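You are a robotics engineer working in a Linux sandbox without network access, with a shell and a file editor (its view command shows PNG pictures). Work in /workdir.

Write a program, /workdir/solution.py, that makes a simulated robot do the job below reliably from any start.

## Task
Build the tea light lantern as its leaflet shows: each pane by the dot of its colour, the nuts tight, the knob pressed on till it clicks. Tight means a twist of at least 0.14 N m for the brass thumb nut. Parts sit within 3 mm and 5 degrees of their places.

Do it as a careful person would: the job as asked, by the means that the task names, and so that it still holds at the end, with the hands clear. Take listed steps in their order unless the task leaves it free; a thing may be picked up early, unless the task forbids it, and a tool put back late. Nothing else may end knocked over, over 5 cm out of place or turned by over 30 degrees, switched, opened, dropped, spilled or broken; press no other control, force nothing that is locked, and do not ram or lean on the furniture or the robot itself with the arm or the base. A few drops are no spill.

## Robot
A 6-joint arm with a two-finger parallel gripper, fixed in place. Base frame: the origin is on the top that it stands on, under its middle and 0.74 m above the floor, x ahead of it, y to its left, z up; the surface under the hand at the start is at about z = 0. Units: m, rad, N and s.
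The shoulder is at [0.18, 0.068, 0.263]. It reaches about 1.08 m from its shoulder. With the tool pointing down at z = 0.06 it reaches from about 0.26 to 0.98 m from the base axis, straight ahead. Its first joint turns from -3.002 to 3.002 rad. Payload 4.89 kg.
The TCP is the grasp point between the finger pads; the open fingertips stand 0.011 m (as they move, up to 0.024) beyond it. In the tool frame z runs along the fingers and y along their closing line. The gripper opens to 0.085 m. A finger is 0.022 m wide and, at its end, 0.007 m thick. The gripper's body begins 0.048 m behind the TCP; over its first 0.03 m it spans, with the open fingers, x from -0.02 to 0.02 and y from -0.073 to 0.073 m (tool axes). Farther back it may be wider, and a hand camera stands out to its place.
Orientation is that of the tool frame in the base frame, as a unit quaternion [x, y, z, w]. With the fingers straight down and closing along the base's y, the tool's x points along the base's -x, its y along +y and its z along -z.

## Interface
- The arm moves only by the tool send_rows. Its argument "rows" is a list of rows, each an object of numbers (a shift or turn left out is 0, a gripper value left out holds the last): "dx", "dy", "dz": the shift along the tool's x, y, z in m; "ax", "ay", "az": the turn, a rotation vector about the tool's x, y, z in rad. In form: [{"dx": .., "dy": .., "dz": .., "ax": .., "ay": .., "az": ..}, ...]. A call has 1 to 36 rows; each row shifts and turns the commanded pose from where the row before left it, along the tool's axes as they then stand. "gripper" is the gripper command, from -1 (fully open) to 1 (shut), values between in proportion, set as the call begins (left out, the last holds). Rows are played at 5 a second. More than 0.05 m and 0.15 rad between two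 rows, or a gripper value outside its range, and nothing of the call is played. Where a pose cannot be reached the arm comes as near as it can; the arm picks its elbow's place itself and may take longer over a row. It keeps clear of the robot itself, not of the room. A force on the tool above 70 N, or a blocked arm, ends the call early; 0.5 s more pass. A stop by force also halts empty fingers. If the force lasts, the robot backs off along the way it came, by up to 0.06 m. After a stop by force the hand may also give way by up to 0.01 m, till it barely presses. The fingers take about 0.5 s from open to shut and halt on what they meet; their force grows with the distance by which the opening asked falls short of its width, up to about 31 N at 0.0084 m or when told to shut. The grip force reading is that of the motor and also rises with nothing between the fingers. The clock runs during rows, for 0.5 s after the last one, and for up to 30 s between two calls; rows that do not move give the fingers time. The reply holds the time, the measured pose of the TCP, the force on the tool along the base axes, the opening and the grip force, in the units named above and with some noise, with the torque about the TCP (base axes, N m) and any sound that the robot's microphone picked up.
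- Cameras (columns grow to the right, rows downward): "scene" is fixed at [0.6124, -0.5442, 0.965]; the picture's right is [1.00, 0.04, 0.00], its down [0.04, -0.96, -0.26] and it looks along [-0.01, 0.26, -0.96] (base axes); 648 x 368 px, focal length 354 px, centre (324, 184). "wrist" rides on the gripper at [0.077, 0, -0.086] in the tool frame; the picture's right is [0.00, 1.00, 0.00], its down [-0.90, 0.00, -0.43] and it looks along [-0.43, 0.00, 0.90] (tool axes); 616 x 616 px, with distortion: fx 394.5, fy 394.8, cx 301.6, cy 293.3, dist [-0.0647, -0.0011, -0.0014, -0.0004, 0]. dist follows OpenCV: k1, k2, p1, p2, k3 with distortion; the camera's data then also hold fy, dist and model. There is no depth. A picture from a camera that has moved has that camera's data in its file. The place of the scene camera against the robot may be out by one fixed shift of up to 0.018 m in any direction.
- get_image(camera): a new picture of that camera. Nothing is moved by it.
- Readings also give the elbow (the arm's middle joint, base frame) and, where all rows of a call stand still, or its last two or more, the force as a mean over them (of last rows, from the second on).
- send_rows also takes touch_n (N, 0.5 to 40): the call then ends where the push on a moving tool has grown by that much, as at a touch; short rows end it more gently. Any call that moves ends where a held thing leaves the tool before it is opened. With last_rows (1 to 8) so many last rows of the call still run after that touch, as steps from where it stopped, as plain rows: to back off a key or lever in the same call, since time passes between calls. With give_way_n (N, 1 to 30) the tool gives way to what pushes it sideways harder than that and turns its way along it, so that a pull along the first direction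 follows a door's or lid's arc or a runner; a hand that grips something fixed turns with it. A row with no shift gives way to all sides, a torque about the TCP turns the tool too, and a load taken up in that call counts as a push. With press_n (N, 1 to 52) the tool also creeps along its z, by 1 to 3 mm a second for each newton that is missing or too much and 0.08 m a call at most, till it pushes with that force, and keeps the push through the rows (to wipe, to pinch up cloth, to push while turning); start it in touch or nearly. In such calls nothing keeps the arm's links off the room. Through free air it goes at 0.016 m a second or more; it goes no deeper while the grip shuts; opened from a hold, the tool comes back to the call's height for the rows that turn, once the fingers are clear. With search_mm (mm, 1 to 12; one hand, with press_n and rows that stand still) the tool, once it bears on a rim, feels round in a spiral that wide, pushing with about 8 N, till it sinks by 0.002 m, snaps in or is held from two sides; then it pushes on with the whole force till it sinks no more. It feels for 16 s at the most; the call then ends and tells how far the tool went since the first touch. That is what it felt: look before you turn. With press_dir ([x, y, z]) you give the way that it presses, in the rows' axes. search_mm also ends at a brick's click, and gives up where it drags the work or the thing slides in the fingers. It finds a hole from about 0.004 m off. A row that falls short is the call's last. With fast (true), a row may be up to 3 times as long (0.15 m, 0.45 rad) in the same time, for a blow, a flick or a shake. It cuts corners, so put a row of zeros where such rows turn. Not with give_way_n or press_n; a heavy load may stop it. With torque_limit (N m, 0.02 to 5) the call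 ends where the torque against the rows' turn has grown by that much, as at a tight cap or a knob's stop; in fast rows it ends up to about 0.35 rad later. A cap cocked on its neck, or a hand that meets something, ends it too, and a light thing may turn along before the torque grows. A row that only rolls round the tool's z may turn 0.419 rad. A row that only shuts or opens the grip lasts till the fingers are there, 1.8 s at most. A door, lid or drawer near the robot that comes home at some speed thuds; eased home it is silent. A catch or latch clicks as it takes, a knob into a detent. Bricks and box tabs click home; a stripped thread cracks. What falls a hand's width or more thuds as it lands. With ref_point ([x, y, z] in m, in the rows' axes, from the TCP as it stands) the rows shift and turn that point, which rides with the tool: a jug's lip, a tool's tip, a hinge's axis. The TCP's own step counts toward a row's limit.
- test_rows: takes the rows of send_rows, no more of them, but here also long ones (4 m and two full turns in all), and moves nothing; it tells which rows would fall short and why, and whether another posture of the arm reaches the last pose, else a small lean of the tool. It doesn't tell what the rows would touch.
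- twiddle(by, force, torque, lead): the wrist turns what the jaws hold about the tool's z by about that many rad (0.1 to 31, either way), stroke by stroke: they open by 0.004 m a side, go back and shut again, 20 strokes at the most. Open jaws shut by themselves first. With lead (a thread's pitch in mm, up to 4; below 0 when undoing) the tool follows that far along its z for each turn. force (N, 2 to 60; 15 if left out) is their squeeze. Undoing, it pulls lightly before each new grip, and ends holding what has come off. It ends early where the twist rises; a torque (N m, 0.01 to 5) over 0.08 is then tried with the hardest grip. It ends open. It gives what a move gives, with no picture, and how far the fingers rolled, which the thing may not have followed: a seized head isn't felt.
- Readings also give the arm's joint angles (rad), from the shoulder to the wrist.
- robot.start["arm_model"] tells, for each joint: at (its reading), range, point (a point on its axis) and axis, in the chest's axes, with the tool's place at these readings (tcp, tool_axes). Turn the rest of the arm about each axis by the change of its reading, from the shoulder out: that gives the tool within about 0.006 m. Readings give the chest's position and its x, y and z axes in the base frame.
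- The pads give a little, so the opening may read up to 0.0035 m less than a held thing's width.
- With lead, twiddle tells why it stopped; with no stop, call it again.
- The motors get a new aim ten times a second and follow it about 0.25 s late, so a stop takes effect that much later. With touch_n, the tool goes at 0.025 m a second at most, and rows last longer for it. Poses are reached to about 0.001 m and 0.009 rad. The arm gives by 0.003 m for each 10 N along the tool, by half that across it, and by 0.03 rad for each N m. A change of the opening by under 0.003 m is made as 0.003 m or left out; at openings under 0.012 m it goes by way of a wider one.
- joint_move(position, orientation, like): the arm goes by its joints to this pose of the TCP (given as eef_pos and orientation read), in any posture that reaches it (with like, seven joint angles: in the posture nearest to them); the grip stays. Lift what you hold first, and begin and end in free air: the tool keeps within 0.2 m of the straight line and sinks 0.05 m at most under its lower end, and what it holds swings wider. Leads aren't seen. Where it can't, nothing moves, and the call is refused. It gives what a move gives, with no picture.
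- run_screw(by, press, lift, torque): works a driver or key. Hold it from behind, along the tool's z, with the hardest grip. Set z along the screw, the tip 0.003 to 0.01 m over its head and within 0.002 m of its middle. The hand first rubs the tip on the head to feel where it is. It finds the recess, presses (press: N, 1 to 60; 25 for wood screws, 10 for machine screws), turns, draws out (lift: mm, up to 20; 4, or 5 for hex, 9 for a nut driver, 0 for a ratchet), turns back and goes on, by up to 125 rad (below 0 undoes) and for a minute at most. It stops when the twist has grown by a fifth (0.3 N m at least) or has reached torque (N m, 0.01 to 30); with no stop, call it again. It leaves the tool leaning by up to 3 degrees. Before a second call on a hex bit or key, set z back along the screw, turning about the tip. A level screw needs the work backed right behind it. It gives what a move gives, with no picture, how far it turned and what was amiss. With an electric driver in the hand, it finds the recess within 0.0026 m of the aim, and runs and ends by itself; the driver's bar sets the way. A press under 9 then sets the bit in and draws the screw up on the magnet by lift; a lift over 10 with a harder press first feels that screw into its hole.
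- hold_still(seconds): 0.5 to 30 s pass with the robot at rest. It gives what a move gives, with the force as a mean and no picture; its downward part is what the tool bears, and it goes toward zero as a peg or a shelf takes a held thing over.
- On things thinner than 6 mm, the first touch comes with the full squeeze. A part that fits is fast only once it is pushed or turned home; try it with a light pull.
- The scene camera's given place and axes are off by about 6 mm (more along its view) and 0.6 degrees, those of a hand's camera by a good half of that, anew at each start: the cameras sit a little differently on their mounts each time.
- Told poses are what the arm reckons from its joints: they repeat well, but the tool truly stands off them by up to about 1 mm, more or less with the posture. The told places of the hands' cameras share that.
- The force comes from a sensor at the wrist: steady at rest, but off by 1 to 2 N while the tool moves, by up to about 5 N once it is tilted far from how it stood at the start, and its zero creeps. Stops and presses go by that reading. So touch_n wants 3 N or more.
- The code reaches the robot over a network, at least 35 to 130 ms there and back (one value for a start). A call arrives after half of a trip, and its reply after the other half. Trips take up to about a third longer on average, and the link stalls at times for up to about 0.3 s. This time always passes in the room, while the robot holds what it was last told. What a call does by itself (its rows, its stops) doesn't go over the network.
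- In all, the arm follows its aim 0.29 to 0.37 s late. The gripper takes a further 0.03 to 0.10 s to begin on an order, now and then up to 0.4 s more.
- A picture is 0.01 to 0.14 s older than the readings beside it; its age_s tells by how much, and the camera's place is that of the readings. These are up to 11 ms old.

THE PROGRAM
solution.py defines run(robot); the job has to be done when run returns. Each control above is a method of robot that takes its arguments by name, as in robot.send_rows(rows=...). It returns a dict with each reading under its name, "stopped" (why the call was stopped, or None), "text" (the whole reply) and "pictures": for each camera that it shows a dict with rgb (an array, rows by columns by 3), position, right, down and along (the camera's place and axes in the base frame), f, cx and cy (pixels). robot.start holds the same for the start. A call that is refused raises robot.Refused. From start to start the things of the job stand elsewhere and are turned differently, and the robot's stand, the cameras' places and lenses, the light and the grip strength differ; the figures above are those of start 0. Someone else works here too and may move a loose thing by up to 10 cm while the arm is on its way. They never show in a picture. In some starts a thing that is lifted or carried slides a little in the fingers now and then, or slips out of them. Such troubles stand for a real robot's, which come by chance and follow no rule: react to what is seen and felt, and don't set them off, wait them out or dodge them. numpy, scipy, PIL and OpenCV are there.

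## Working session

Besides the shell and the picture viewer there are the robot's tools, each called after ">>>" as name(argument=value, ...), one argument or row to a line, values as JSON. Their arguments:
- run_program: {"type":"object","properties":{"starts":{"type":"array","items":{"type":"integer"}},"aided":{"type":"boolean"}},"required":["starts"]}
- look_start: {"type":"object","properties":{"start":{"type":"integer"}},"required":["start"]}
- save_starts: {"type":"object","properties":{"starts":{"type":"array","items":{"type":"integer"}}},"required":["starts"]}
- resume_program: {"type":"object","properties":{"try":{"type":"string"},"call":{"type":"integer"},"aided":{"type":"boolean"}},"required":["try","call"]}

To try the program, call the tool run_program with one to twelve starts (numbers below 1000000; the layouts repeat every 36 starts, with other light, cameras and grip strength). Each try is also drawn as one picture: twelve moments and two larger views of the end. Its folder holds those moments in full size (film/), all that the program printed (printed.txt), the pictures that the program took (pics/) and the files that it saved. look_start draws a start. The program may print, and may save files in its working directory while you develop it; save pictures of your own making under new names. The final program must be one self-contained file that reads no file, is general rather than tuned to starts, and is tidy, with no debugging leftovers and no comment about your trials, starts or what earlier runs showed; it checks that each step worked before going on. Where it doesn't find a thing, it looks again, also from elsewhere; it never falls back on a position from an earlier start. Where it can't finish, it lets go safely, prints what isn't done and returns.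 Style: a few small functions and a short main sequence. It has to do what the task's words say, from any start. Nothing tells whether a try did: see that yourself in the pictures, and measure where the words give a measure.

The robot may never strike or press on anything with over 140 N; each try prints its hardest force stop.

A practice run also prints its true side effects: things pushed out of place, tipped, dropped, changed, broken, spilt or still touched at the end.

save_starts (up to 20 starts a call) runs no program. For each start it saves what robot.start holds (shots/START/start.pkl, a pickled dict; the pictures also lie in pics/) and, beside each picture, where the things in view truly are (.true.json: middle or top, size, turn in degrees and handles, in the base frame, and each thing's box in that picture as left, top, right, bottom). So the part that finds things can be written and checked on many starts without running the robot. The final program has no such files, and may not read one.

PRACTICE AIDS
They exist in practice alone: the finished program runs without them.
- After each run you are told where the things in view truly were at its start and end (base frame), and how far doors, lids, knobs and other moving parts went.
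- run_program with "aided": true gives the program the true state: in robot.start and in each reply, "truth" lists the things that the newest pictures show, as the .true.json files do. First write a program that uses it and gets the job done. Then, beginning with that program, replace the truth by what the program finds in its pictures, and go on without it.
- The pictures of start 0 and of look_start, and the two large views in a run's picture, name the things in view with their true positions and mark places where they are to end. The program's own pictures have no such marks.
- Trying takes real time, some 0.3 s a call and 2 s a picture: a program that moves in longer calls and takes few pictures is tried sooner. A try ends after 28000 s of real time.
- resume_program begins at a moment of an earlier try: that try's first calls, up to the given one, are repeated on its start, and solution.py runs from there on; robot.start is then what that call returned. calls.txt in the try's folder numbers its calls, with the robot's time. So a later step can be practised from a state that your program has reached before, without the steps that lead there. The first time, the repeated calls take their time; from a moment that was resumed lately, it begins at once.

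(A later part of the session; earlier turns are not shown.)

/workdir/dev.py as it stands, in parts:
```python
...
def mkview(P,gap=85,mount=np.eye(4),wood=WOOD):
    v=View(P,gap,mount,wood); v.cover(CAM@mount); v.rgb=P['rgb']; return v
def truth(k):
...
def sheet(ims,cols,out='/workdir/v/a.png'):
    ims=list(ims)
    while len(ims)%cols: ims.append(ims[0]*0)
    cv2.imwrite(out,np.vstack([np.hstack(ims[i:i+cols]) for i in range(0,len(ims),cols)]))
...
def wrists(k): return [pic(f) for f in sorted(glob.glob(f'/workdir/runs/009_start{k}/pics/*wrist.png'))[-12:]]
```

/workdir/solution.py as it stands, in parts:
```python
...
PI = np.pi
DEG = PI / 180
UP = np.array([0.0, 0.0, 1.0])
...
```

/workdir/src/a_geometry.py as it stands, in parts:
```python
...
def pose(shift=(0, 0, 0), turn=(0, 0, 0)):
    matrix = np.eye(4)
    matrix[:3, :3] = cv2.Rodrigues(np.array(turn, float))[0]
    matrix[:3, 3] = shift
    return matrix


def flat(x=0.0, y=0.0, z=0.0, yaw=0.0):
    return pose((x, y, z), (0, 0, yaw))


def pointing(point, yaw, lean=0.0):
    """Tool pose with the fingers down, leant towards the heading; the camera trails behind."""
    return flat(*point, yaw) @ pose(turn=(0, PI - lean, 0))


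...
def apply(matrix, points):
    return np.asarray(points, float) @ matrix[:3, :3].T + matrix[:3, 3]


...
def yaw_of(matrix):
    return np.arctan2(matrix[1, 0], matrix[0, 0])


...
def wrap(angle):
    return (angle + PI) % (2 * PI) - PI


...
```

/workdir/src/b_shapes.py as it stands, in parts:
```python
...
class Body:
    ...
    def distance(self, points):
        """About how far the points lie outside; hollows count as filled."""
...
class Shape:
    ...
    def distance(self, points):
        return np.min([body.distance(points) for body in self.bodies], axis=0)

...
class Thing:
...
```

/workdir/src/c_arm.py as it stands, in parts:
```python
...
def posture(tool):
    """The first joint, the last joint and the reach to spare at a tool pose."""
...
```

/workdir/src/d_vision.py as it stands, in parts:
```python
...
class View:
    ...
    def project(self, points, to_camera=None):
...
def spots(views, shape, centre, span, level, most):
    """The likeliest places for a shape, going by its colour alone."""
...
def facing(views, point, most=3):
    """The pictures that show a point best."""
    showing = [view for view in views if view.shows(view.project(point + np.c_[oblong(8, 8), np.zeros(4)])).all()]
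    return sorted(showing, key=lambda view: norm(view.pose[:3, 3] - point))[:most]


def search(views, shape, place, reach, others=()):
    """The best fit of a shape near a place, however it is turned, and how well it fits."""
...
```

```bash
cd /workdir && cat > e3.py <<'EOF'
from dev import *
M=pickle.load(open('mounts.pkl','rb'))
KIT=[(FRAME,1,12),(COWL,1,0),(POST,4,0),*[(p,1,6) for p in PANES],(HOLDER,1,0),(COASTER,1,0),(TEA_LIGHT,1,0),(NUT,4,0),(KNOB,1,0)]
ims=[]
for k in map(int,sys.argv[1:]):
    mount,base,wood=M[k]; T=truth(k); V=[mkview(p,85,mount,wood) for p in wrists(k)]
    things=[Thing(BASE,base)]; print('start',k)
    for S,n,z in KIT:
        t0=time.time(); R=[]
        sp=spots(V,S,base[:3,3],520,z,n+4); t1=time.time()
        for s in sp:
            F=facing(V,s+UP*S.height/2)
            if not F or any(t.distance(s+UP*S.height/2)<0 for t in things): continue
            R.append(search(F,S,flat(*s),20 if S in PANES else 10,things))
        R.sort(key=lambda r:-r[1]); out=[]
        for p,sc in R:
            tt=[t for t in T if t.shape is S and norm(t.pose[:2,3]-p[:2,3])<8]
            out.append('%.2f'%sc+(('(%.1f'%norm(tt[0].pose[:2,3]-p[:2,3])+(',%.0f'%(wrap((yaw_of(p)-yaw_of(tt[0].pose))*2*PI/S.period)*S.period/2/PI/DEG) if S.period else '')+')') if tt else '?'))
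        things+=[Thing(S,p) for p,sc in R[:n]]
        print('  %-11s'%S.name,' '.join(out[:n]),'|',' '.join(out[n:]),' t %.1f %.1f'%(t1-t0,time.time()-t1))
    pickle.dump([(t.shape.name,t.pose) for t in things],open(f'v/things{k}.pkl','wb'))
EOF
(python e3.py 2 4 7 9 13 > v/o1.txt &  python e3.py 14 15 17 19 32 33 > v/o2.txt; wait); cat v/o1.txt v/o2.txt | awk '/^start/{printf "\n%s: ",$2; next} {sub(/ t [0-9. ]*$/,""); gsub(/  +/," "); printf "%s;",$0}'; echo; head -14 v/o1.txt | sed 's/.* t //' | tr '\n' ';'
```

```text
2:  frame 0.75(0.7,0) | 0.14? 0.09? 0.08? ; cowl 0.34(5.4) | 0.20? ; post 0.78(0.9,-0) 0.76(0.3,-1) 0.71(0.6,1) 0.67(0.7,2) | 0.29? 0.15? 0.09? 0.04? ; red pane 0.52(2.8,-0) | ; yellow pane 0.55(3.2,-0) | 0.22? ; green pane 0.57(1.8,-1) | ; blue pane 0.61(2.1,-0) | ; holder 0.78(0.9) | 0.32? 0.23? 0.20? 0.20? ; coaster 0.75(1.1) | 0.25? 0.21? 0.18? 0.17? ; tea light 0.76(1.5) | 0.15? 0.07? 0.06? 0.01? ; nut 0.70? 0.70? 0.70(0.3) 0.65(0.4) | 0.01? ; knob 0.63? | ;
4:  frame 0.72(1.0,0) | 0.14? 0.05? ; cowl 0.79(1.0) | 0.18? ; post 0.79(0.3,-0) 0.73(1.1,-1) 0.64(0.4,-1) 0.64(0.4,0) | 0.22? 0.20? 0.09? -0.03? ; red pane 0.62(2.3,-1) | ; yellow pane 0.54(4.5,2) | 0.28? ; green pane 0.63(1.5,-1) | ; blue pane 0.68(0.3,-0) | ; holder 0.84(0.4) | 0.24? 0.24? 0.21? 0.18? ; coaster 0.72(0.4) | 0.23? 0.17? 0.15? 0.14? ; tea light 0.81(0.2) | 0.31? 0.20? 0.18? 0.07? ; nut 0.71? 0.69(0.8) 0.68? 0.68(0.8) | ; knob 0.62? | ;
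7:  frame 0.68(1.6,-0) | 0.16? ; cowl 0.45(1.3) | 0.20? ; post 0.80(0.7,-1) 0.66(0.7,1) 0.62(1.5,0) 0.59(0.9,0) | 0.26? 0.21? 0.14? 0.12? ; red pane 0.54(3.4,-1) | ; yellow pane 0.42(0.9,-1) | 0.24? ; green pane 0.54? | 0.52(3.4,-0) ; blue pane 0.60(1.7,-1) | 0.37? ; holder 0.82(0.5) | 0.22? 0.19? 0.19? 0.18? ; coaster 0.68(0.4) | 0.22? 0.21? 0.21? 0.18? ; tea light 0.78(2.3) | 0.16? 0.08? 0.08? 0.06? ; nut 0.69(1.2) 0.67? 0.66(1.4) 0.66? | ; knob 0.49? | ;
9:  frame 0.78(1.0,0) | 0.20? 0.08? 0.07? 0.04? ; cowl 0.70(1.2) | 0.19? 0.17? ; post 0.79(0.7,-0) 0.79(0.4,-0) 0.70(0.9,0) 0.69(1.0,1) | 0.32? 0.32? 0.13? -0.07? ; red pane 0.66(1.0,-1) | ; yellow pane 0.51(0.6,2) | 0.19? ; green pane 0.64(2.9,-1) | ; blue pane 0.60(2.9,-0) | ; holder 0.83(1.0) | 0.24? 0.20? 0.20? 0.20? ; coaster 0.72(1.6) | 0.28? 0.25? 0.23? 0.14? ; tea light 0.56(1.7) | 0.24? 0.08? 0.07? 0.04? ; nut 0.70? 0.69(0.3) 0.66? 0.65(0.9) | ; knob 0.58? | 0.17? ;
13:  frame 0.75(0.9,-0) | 0.20? 0.18? ; cowl 0.72(0.5) | ; post 0.75(0.5,1) 0.75(0.4,-0) 0.69(0.3,-0) 0.63(0.8,0) | 0.36? 0.05? 0.04? 0.03? ; red pane 0.66(1.7,0) | ; yellow pane 0.58(0.8,0) | 0.30? ; green pane 0.70(2.2,-0) | 0.59(5.1,-0) ; blue pane 0.60(4.6,0) | ; holder 0.82(0.9) | 0.30? 0.26? 0.23? 0.18? ; coaster 0.71(0.8) | 0.27? 0.17? 0.16? 0.00? ; tea light 0.73(1.3) | 0.16? 0.12? 0.09? 0.08? ; nut 0.71(1.0) 0.71? 0.69(0.7) 0.65? | ; knob 0.61? | ;
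14:  frame 0.75(0.7,0) | 0.15? 0.08? 0.04? ; cowl 0.48(2.7) | 0.20? ; post 0.80(0.7,-0) 0.79(0.7,-91) 0.73(0.6,0) 0.66(0.5,0) | 0.28? 0.24? 0.13? 0.04? ; red pane 0.54(6.2,-0) | ; yellow pane 0.63(2.8,0) | 0.22? ; green pane 0.66(0.6,0) | ; blue pane 0.74(2.7,0) | ; holder 0.85(0.7) | 0.28? 0.26? 0.26? 0.22? ; coaster 0.72(0.4) | 0.24? 0.23? 0.23? 0.21? ; tea light 0.84(0.6) | 0.19? 0.15? 0.08? 0.01? ; nut 0.69? 0.68(0.6) 0.66(1.1) 0.65? | 0.14? 0.14? ; knob 0.65? | 0.00? ;
15:  frame 0.75(1.0,0) | 0.23? 0.04? ; cowl 0.75(0.7) | 0.24? ; post 0.73(0.5,0) 0.71(0.4,-1) 0.68(0.6,-2) 0.64(1.1,-0) | 0.25? 0.14? 0.09? -0.00? ; red pane 0.60(3.2,-0) | ; yellow pane 0.60? | 0.60(0.7,-0) 0.21? ; green pane | ; blue pane 0.52(3.0,-0) | ; holder 0.84(0.8) | 0.25? 0.22? 0.20? 0.19? ; coaster 0.72(0.5) | 0.29? 0.25? 0.24? 0.19? ; tea light 0.58(0.5) | 0.15? 0.10? 0.06? 0.05? ; nut 0.70? 0.68(0.2) 0.68? 0.67(0.2) | ; knob 0.66? | ;
17:  frame 0.71(1.5,0) | 0.15? ; cowl 0.74(0.4) | 0.22? ; post 0.68(1.2,-2) 0.67(1.4,0) 0.67(0.2,1) 0.61(2.1,-1) | 0.23? 0.16? 0.05? -0.09? ; red pane 0.62(2.1,0) | ; yellow pane 0.49(0.9,0) | 0.32? ; green pane 0.62(2.2,-0) | ; blue pane 0.65(5.2,0) | ; holder 0.82(0.9) | 0.24? 0.22? 0.19? 0.18? ; coaster 0.66(1.2) | 0.40? 0.20? 0.20? 0.16? ; tea light 0.72(1.0) | 0.20? 0.20? 0.11? 0.09? ; nut 0.71(0.4) 0.69? 0.69(0.2) 0.68? | ; knob 0.59? | ;
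19:  frame 0.78(0.1,-0) | 0.25? 0.21? 0.20? 0.10? ; cowl 0.45(4.8) | 0.23? ; post 0.78(0.5,-0) 0.77(0.4,0) 0.76(0.5,-0) 0.68(0.4,-1) | 0.27? 0.22? 0.08? -0.07? ; red pane 0.63(3.1,0) | ; yellow pane 0.58(5.5,0) | 0.18? ; green pane 0.66(2.9,0) | 0.66(2.4,0) 0.27? ; blue pane 0.70(2.0,0) | ; holder 0.78(0.4) | 0.29? 0.23? 0.21? 0.18? ; coaster 0.71(0.4) | 0.28? 0.23? 0.22? 0.12? ; tea light 0.61(0.7) | 0.22? 0.18? 0.10? 0.04? ; nut 0.70(0.3) 0.70? 0.68(0.6) 0.64? | 0.25? 0.24? ; knob 0.48? | 0.14? ;
32:  frame 0.74(0.8,-0) | 0.18? 0.15? 0.06? 0.01? ; cowl 0.46(3.6) | 0.21? ; post 0.79(1.2,-0) 0.71(0.5,-0) 0.66(1.2,-1) 0.65(1.0,1) | 0.20? 0.18? 0.05? -0.07? ; red pane 0.50(4.3,0) | ; yellow pane 0.54(2.7,1) | 0.23? ; green pane 0.66(2.1,0) | 0.18? ; blue pane 0.58(1.0,1) | ; holder 0.85(1.2) | 0.29? 0.24? 0.23? 0.22? ; coaster 0.70(1.1) | 0.26? 0.19? 0.15? 0.14? ; tea light 0.65(0.7) | 0.20? 0.10? 0.06? 0.05? ; nut 0.69? 0.68(0.7) 0.67? 0.67(1.3) | ; knob 0.48? | ;
33:  frame 0.71(0.6,-0) | 0.20? 0.18? 0.08? ; cowl 0.28? | 0.22? ; post 0.70(1.1,-0) 0.70(0.7,-1) 0.70(0.2,-0) 0.69(0.5,-0) | 0.18? 0.10? 0.08? -0.03? ; red pane 0.49(0.8,0) | ; yellow pane 0.59(0.9,0) | 0.24? ; green pane 0.58(1.9,-0) | 0.55(1.8,-2) ; blue pane 0.68(1.8,0) | 0.58? 0.28? ; holder 0.84(0.9) | 0.28? 0.24? 0.24? 0.21? ; coaster 0.70(0.9) | 0.24? 0.23? 0.16? 0.04? ; tea light 0.66(1.0) | 0.21? 0.17? 0.12? 0.03? ; nut 0.69(0.6) 0.67? 0.66(0.4) 0.55? | ; knob 0.51? | 0.10? ;
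start 2;0.3 10.2;0.3 0.3;0.3 5.4;0.3 0.6;0.3 1.3;0.3 0.8;0.3 0.9;0.3 0.5;0.3 0.4;0.3 0.2;0.3 0.3;0.3 0.1;start 4;
```

```bash
cd /workdir && cat > e4.py <<'EOF'
from dev import *
M=pickle.load(open('mounts.pkl','rb'))
ims=[]
for k in (15,7,33):
    mount,base,wood=M[k]; T=truth(k); V=[mkview(p,85,mount,wood) for p in wrists(k)]
    ps=[t for t in T if t.shape in PANES]; c=np.mean([t.pose[:3,3] for t in ps],0)+UP*40
    F=facing(V,c,5)
    for v in (F+F+F+F+F)[:5]:
        p=v.project(c[None])[0].astype(int); lo=np.clip(p-85,0,616-170)
        ims.append(cv2.resize(v.rgb[lo[1]:lo[1]+170,lo[0]:lo[0]+170,::-1],None,fx=2,fy=2,interpolation=cv2.INTER_CUBIC))
sheet(ims,5)
EOF
python e4.py
```

```text
(no output)
```

View /workdir/v/a.png

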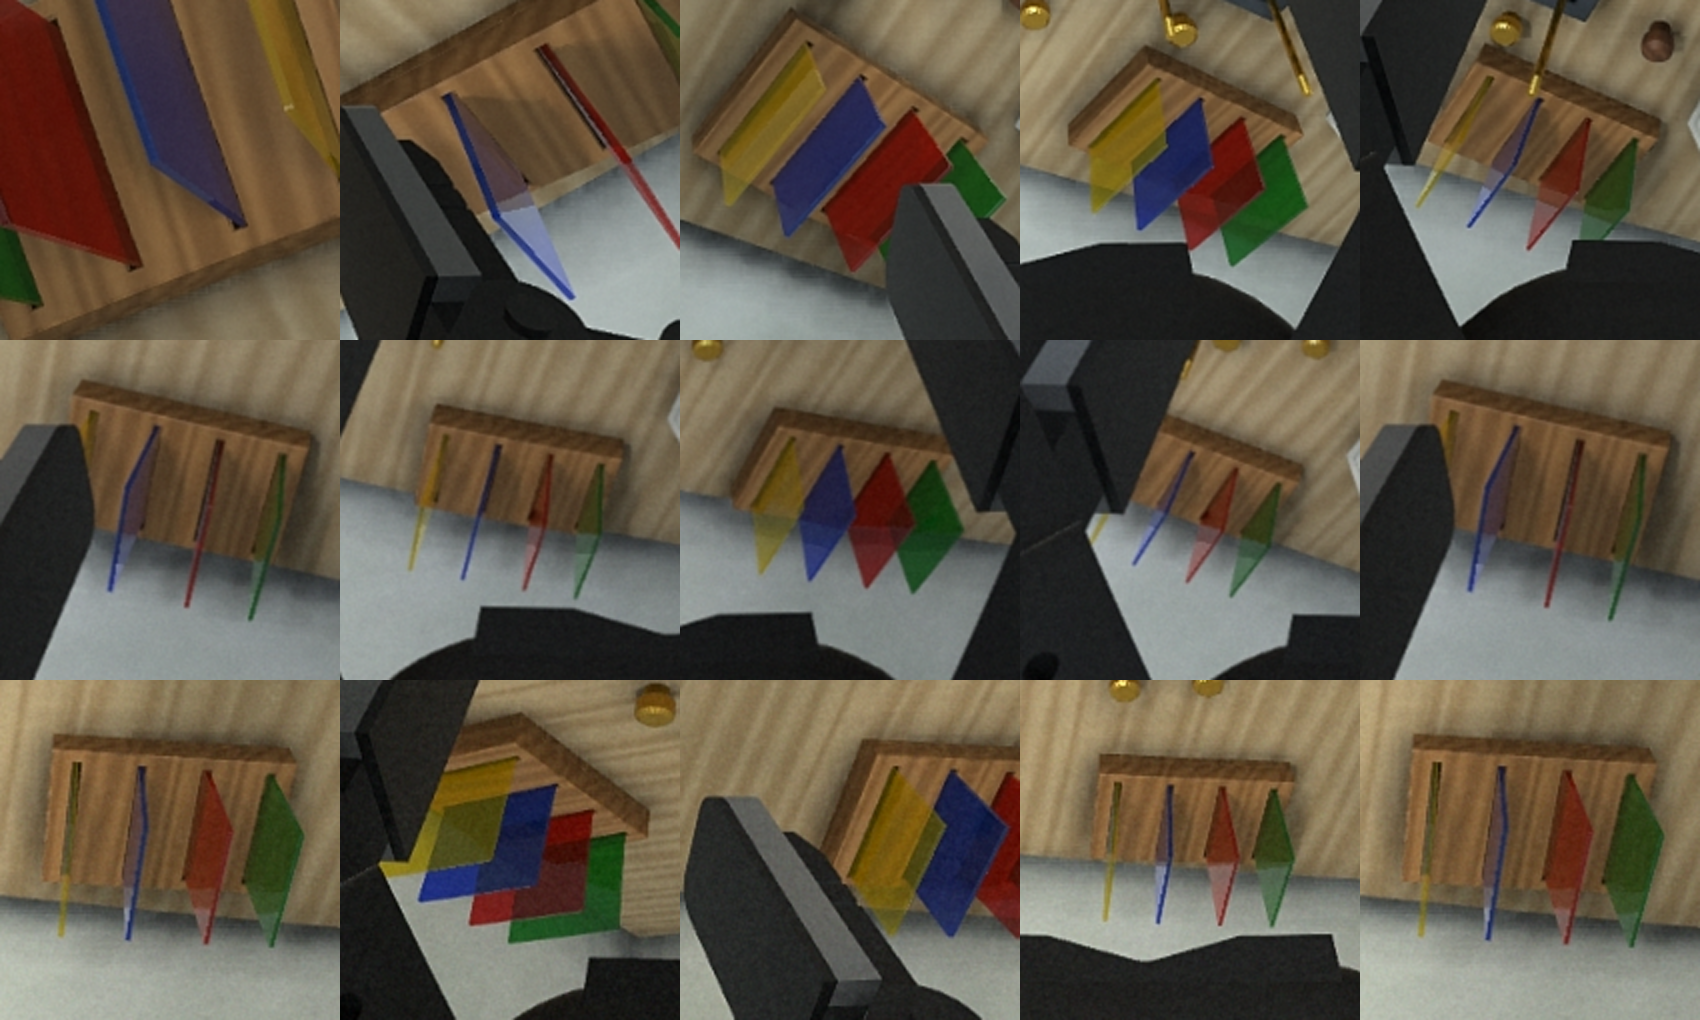

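```bash
cd /workdir && python - <<'EOF'
from dev import *
for k in range(36):
    T=truth(k); b=[t for t in T if t.shape is BASE][0]
    cs=apply(b.pose,np.c_[CORNERS,np.full(4,200)])
    sp=min(posture(pointing(c,0))[2] for c in cs)
    near=min(T,key=lambda t:norm(t.pose[:2,3]-(60,0))); mj=min(T,key=lambda t:posture(pointing(t.pose[:3,3],0))[0])
    far=min([t for t in T if t.shape not in PANES],key=lambda t:posture(pointing(t.pose[:3,3]+UP*50,0))[2])
    print(k,'corner spare %.0f'%sp,'| near',near.shape.name,near.pose[:2,3].round(),'| j1 %.2f'%posture(pointing(mj.pose[:3,3],0))[0],mj.shape.name,mj.pose[:2,3].round(),'| far',far.shape.name,round(posture(pointing(far.pose[:3,3]+UP*50,0))[2]))
EOF
```

```text
0 corner spare 209 | near coaster [335. -56.] | j1 -1.08 post [ 342. -241.] | far nut 237
1 corner spare 253 | near coaster [ 238. -187.] | j1 -1.36 coaster [ 238. -187.] | far nut 220
2 corner spare 293 | near holder [217. -93.] | j1 -1.36 holder [217. -93.] | far nut 121
3 corner spare 264 | near post [ 255. -214.] | j1 -1.31 post [ 255. -214.] | far nut 251
4 corner spare 266 | near holder [258. -20.] | j1 -1.18 post [ 322. -283.] | far nut 233
5 corner spare 252 | near post [ 249. -214.] | j1 -1.87 nut [  -8. -671.] | far nut 228
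6 corner spare 107 | near coaster [ 393. -232.] | j1 -0.96 holder [ 448. -321.] | far nut 29
7 corner spare 132 | near post [ 402. -174.] | j1 -1.16 coaster [ 374. -380.] | far nut 46
8 corner spare 212 | near post [ 403. -162.] | j1 -1.07 coaster [ 377. -299.] | far nut 156
9 corner spare 78 | near post [228. 415.] | j1 0.82 yellow pane [598. 777.] | far nut 54
10 corner spare 369 | near post [ 330. -113.] | j1 -1.11 holder [ 305. -190.] | far cowl 165
11 corner spare 90 | near post [522. -73.] | j1 -0.99 holder [ 558. -515.] | far nut 5
12 corner spare 184 | near coaster [ 254. -197.] | j1 -1.30 coaster [ 254. -197.] | far nut 164
13 corner spare 209 | near holder [373.  -1.] | j1 -1.14 coaster [ 366. -348.] | far nut 180
14 corner spare 179 | near post [ 198. -312.] | j1 -1.99 coaster [  25. -410.] | far nut 130
15 corner spare 57 | near post [397. -95.] | j1 -1.00 post [ 398. -276.] | far nut 66
16 corner spare 176 | near post [ 370. -284.] | j1 -1.07 post [ 370. -284.] | far nut 75
17 corner spare 280 | near post [297. -92.] | j1 -1.27 coaster [ 274. -238.] | far nut 212
18 corner spare 212 | near post [442. -27.] | j1 -0.99 nut [ 507. -437.] | far coaster 168
19 corner spare 287 | near post [369. -60.] | j1 -0.90 base [ 494. -333.] | far holder 173
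20 corner spare 307 | near holder [357. -68.] | j1 -1.16 post [ 319. -260.] | far nut 191
21 corner spare 271 | near holder [371. -59.] | j1 -1.03 post [ 393. -295.] | far nut 185
22 corner spare 190 | near holder [275. -75.] | j1 -1.01 nut [ 499. -443.] | far nut 185
23 corner spare 205 | near post [324. -46.] | j1 -0.98 coaster [ 482. -389.] | far nut 141
24 corner spare 163 | near post [ 386. -113.] | j1 -0.86 holder [ 699. -540.] | far nut 31
25 corner spare 219 | near post [ 422. -130.] | j1 -1.16 holder [ 360. -350.] | far cowl -19
26 corner spare 170 | near cowl [396. -95.] | j1 -1.28 holder [ 300. -334.] | far nut 129
27 corner spare 140 | near post [ 399. -220.] | j1 -0.91 post [ 399. -220.] | far nut 1
28 corner spare 169 | near post [ 352. -271.] | j1 -1.09 post [ 352. -271.] | far nut 119
29 corner spare 178 | near post [ 339. -142.] | j1 -0.98 coaster [ 392. -255.] | far nut 47
30 corner spare 134 | near coaster [ 349. -142.] | j1 -0.92 post [ 465. -309.] | far nut 17
31 corner spare 222 | near coaster [ 349. -162.] | j1 -1.08 post [ 423. -394.] | far nut 119
32 corner spare 213 | near post [292. -28.] | j1 -1.24 post [ 306. -309.] | far nut 161
33 corner spare 97 | near post [ 495. -103.] | j1 -1.11 coaster [ 396. -372.] | far nut -5
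34 corner spare 129 | near post [497. -18.] | j1 -0.93 coaster [ 602. -508.] | far nut 27
35 corner spare 164 | near holder [ 297. -211.] | j1 -1.16 holder [ 297. -211.] | far cowl -35
```

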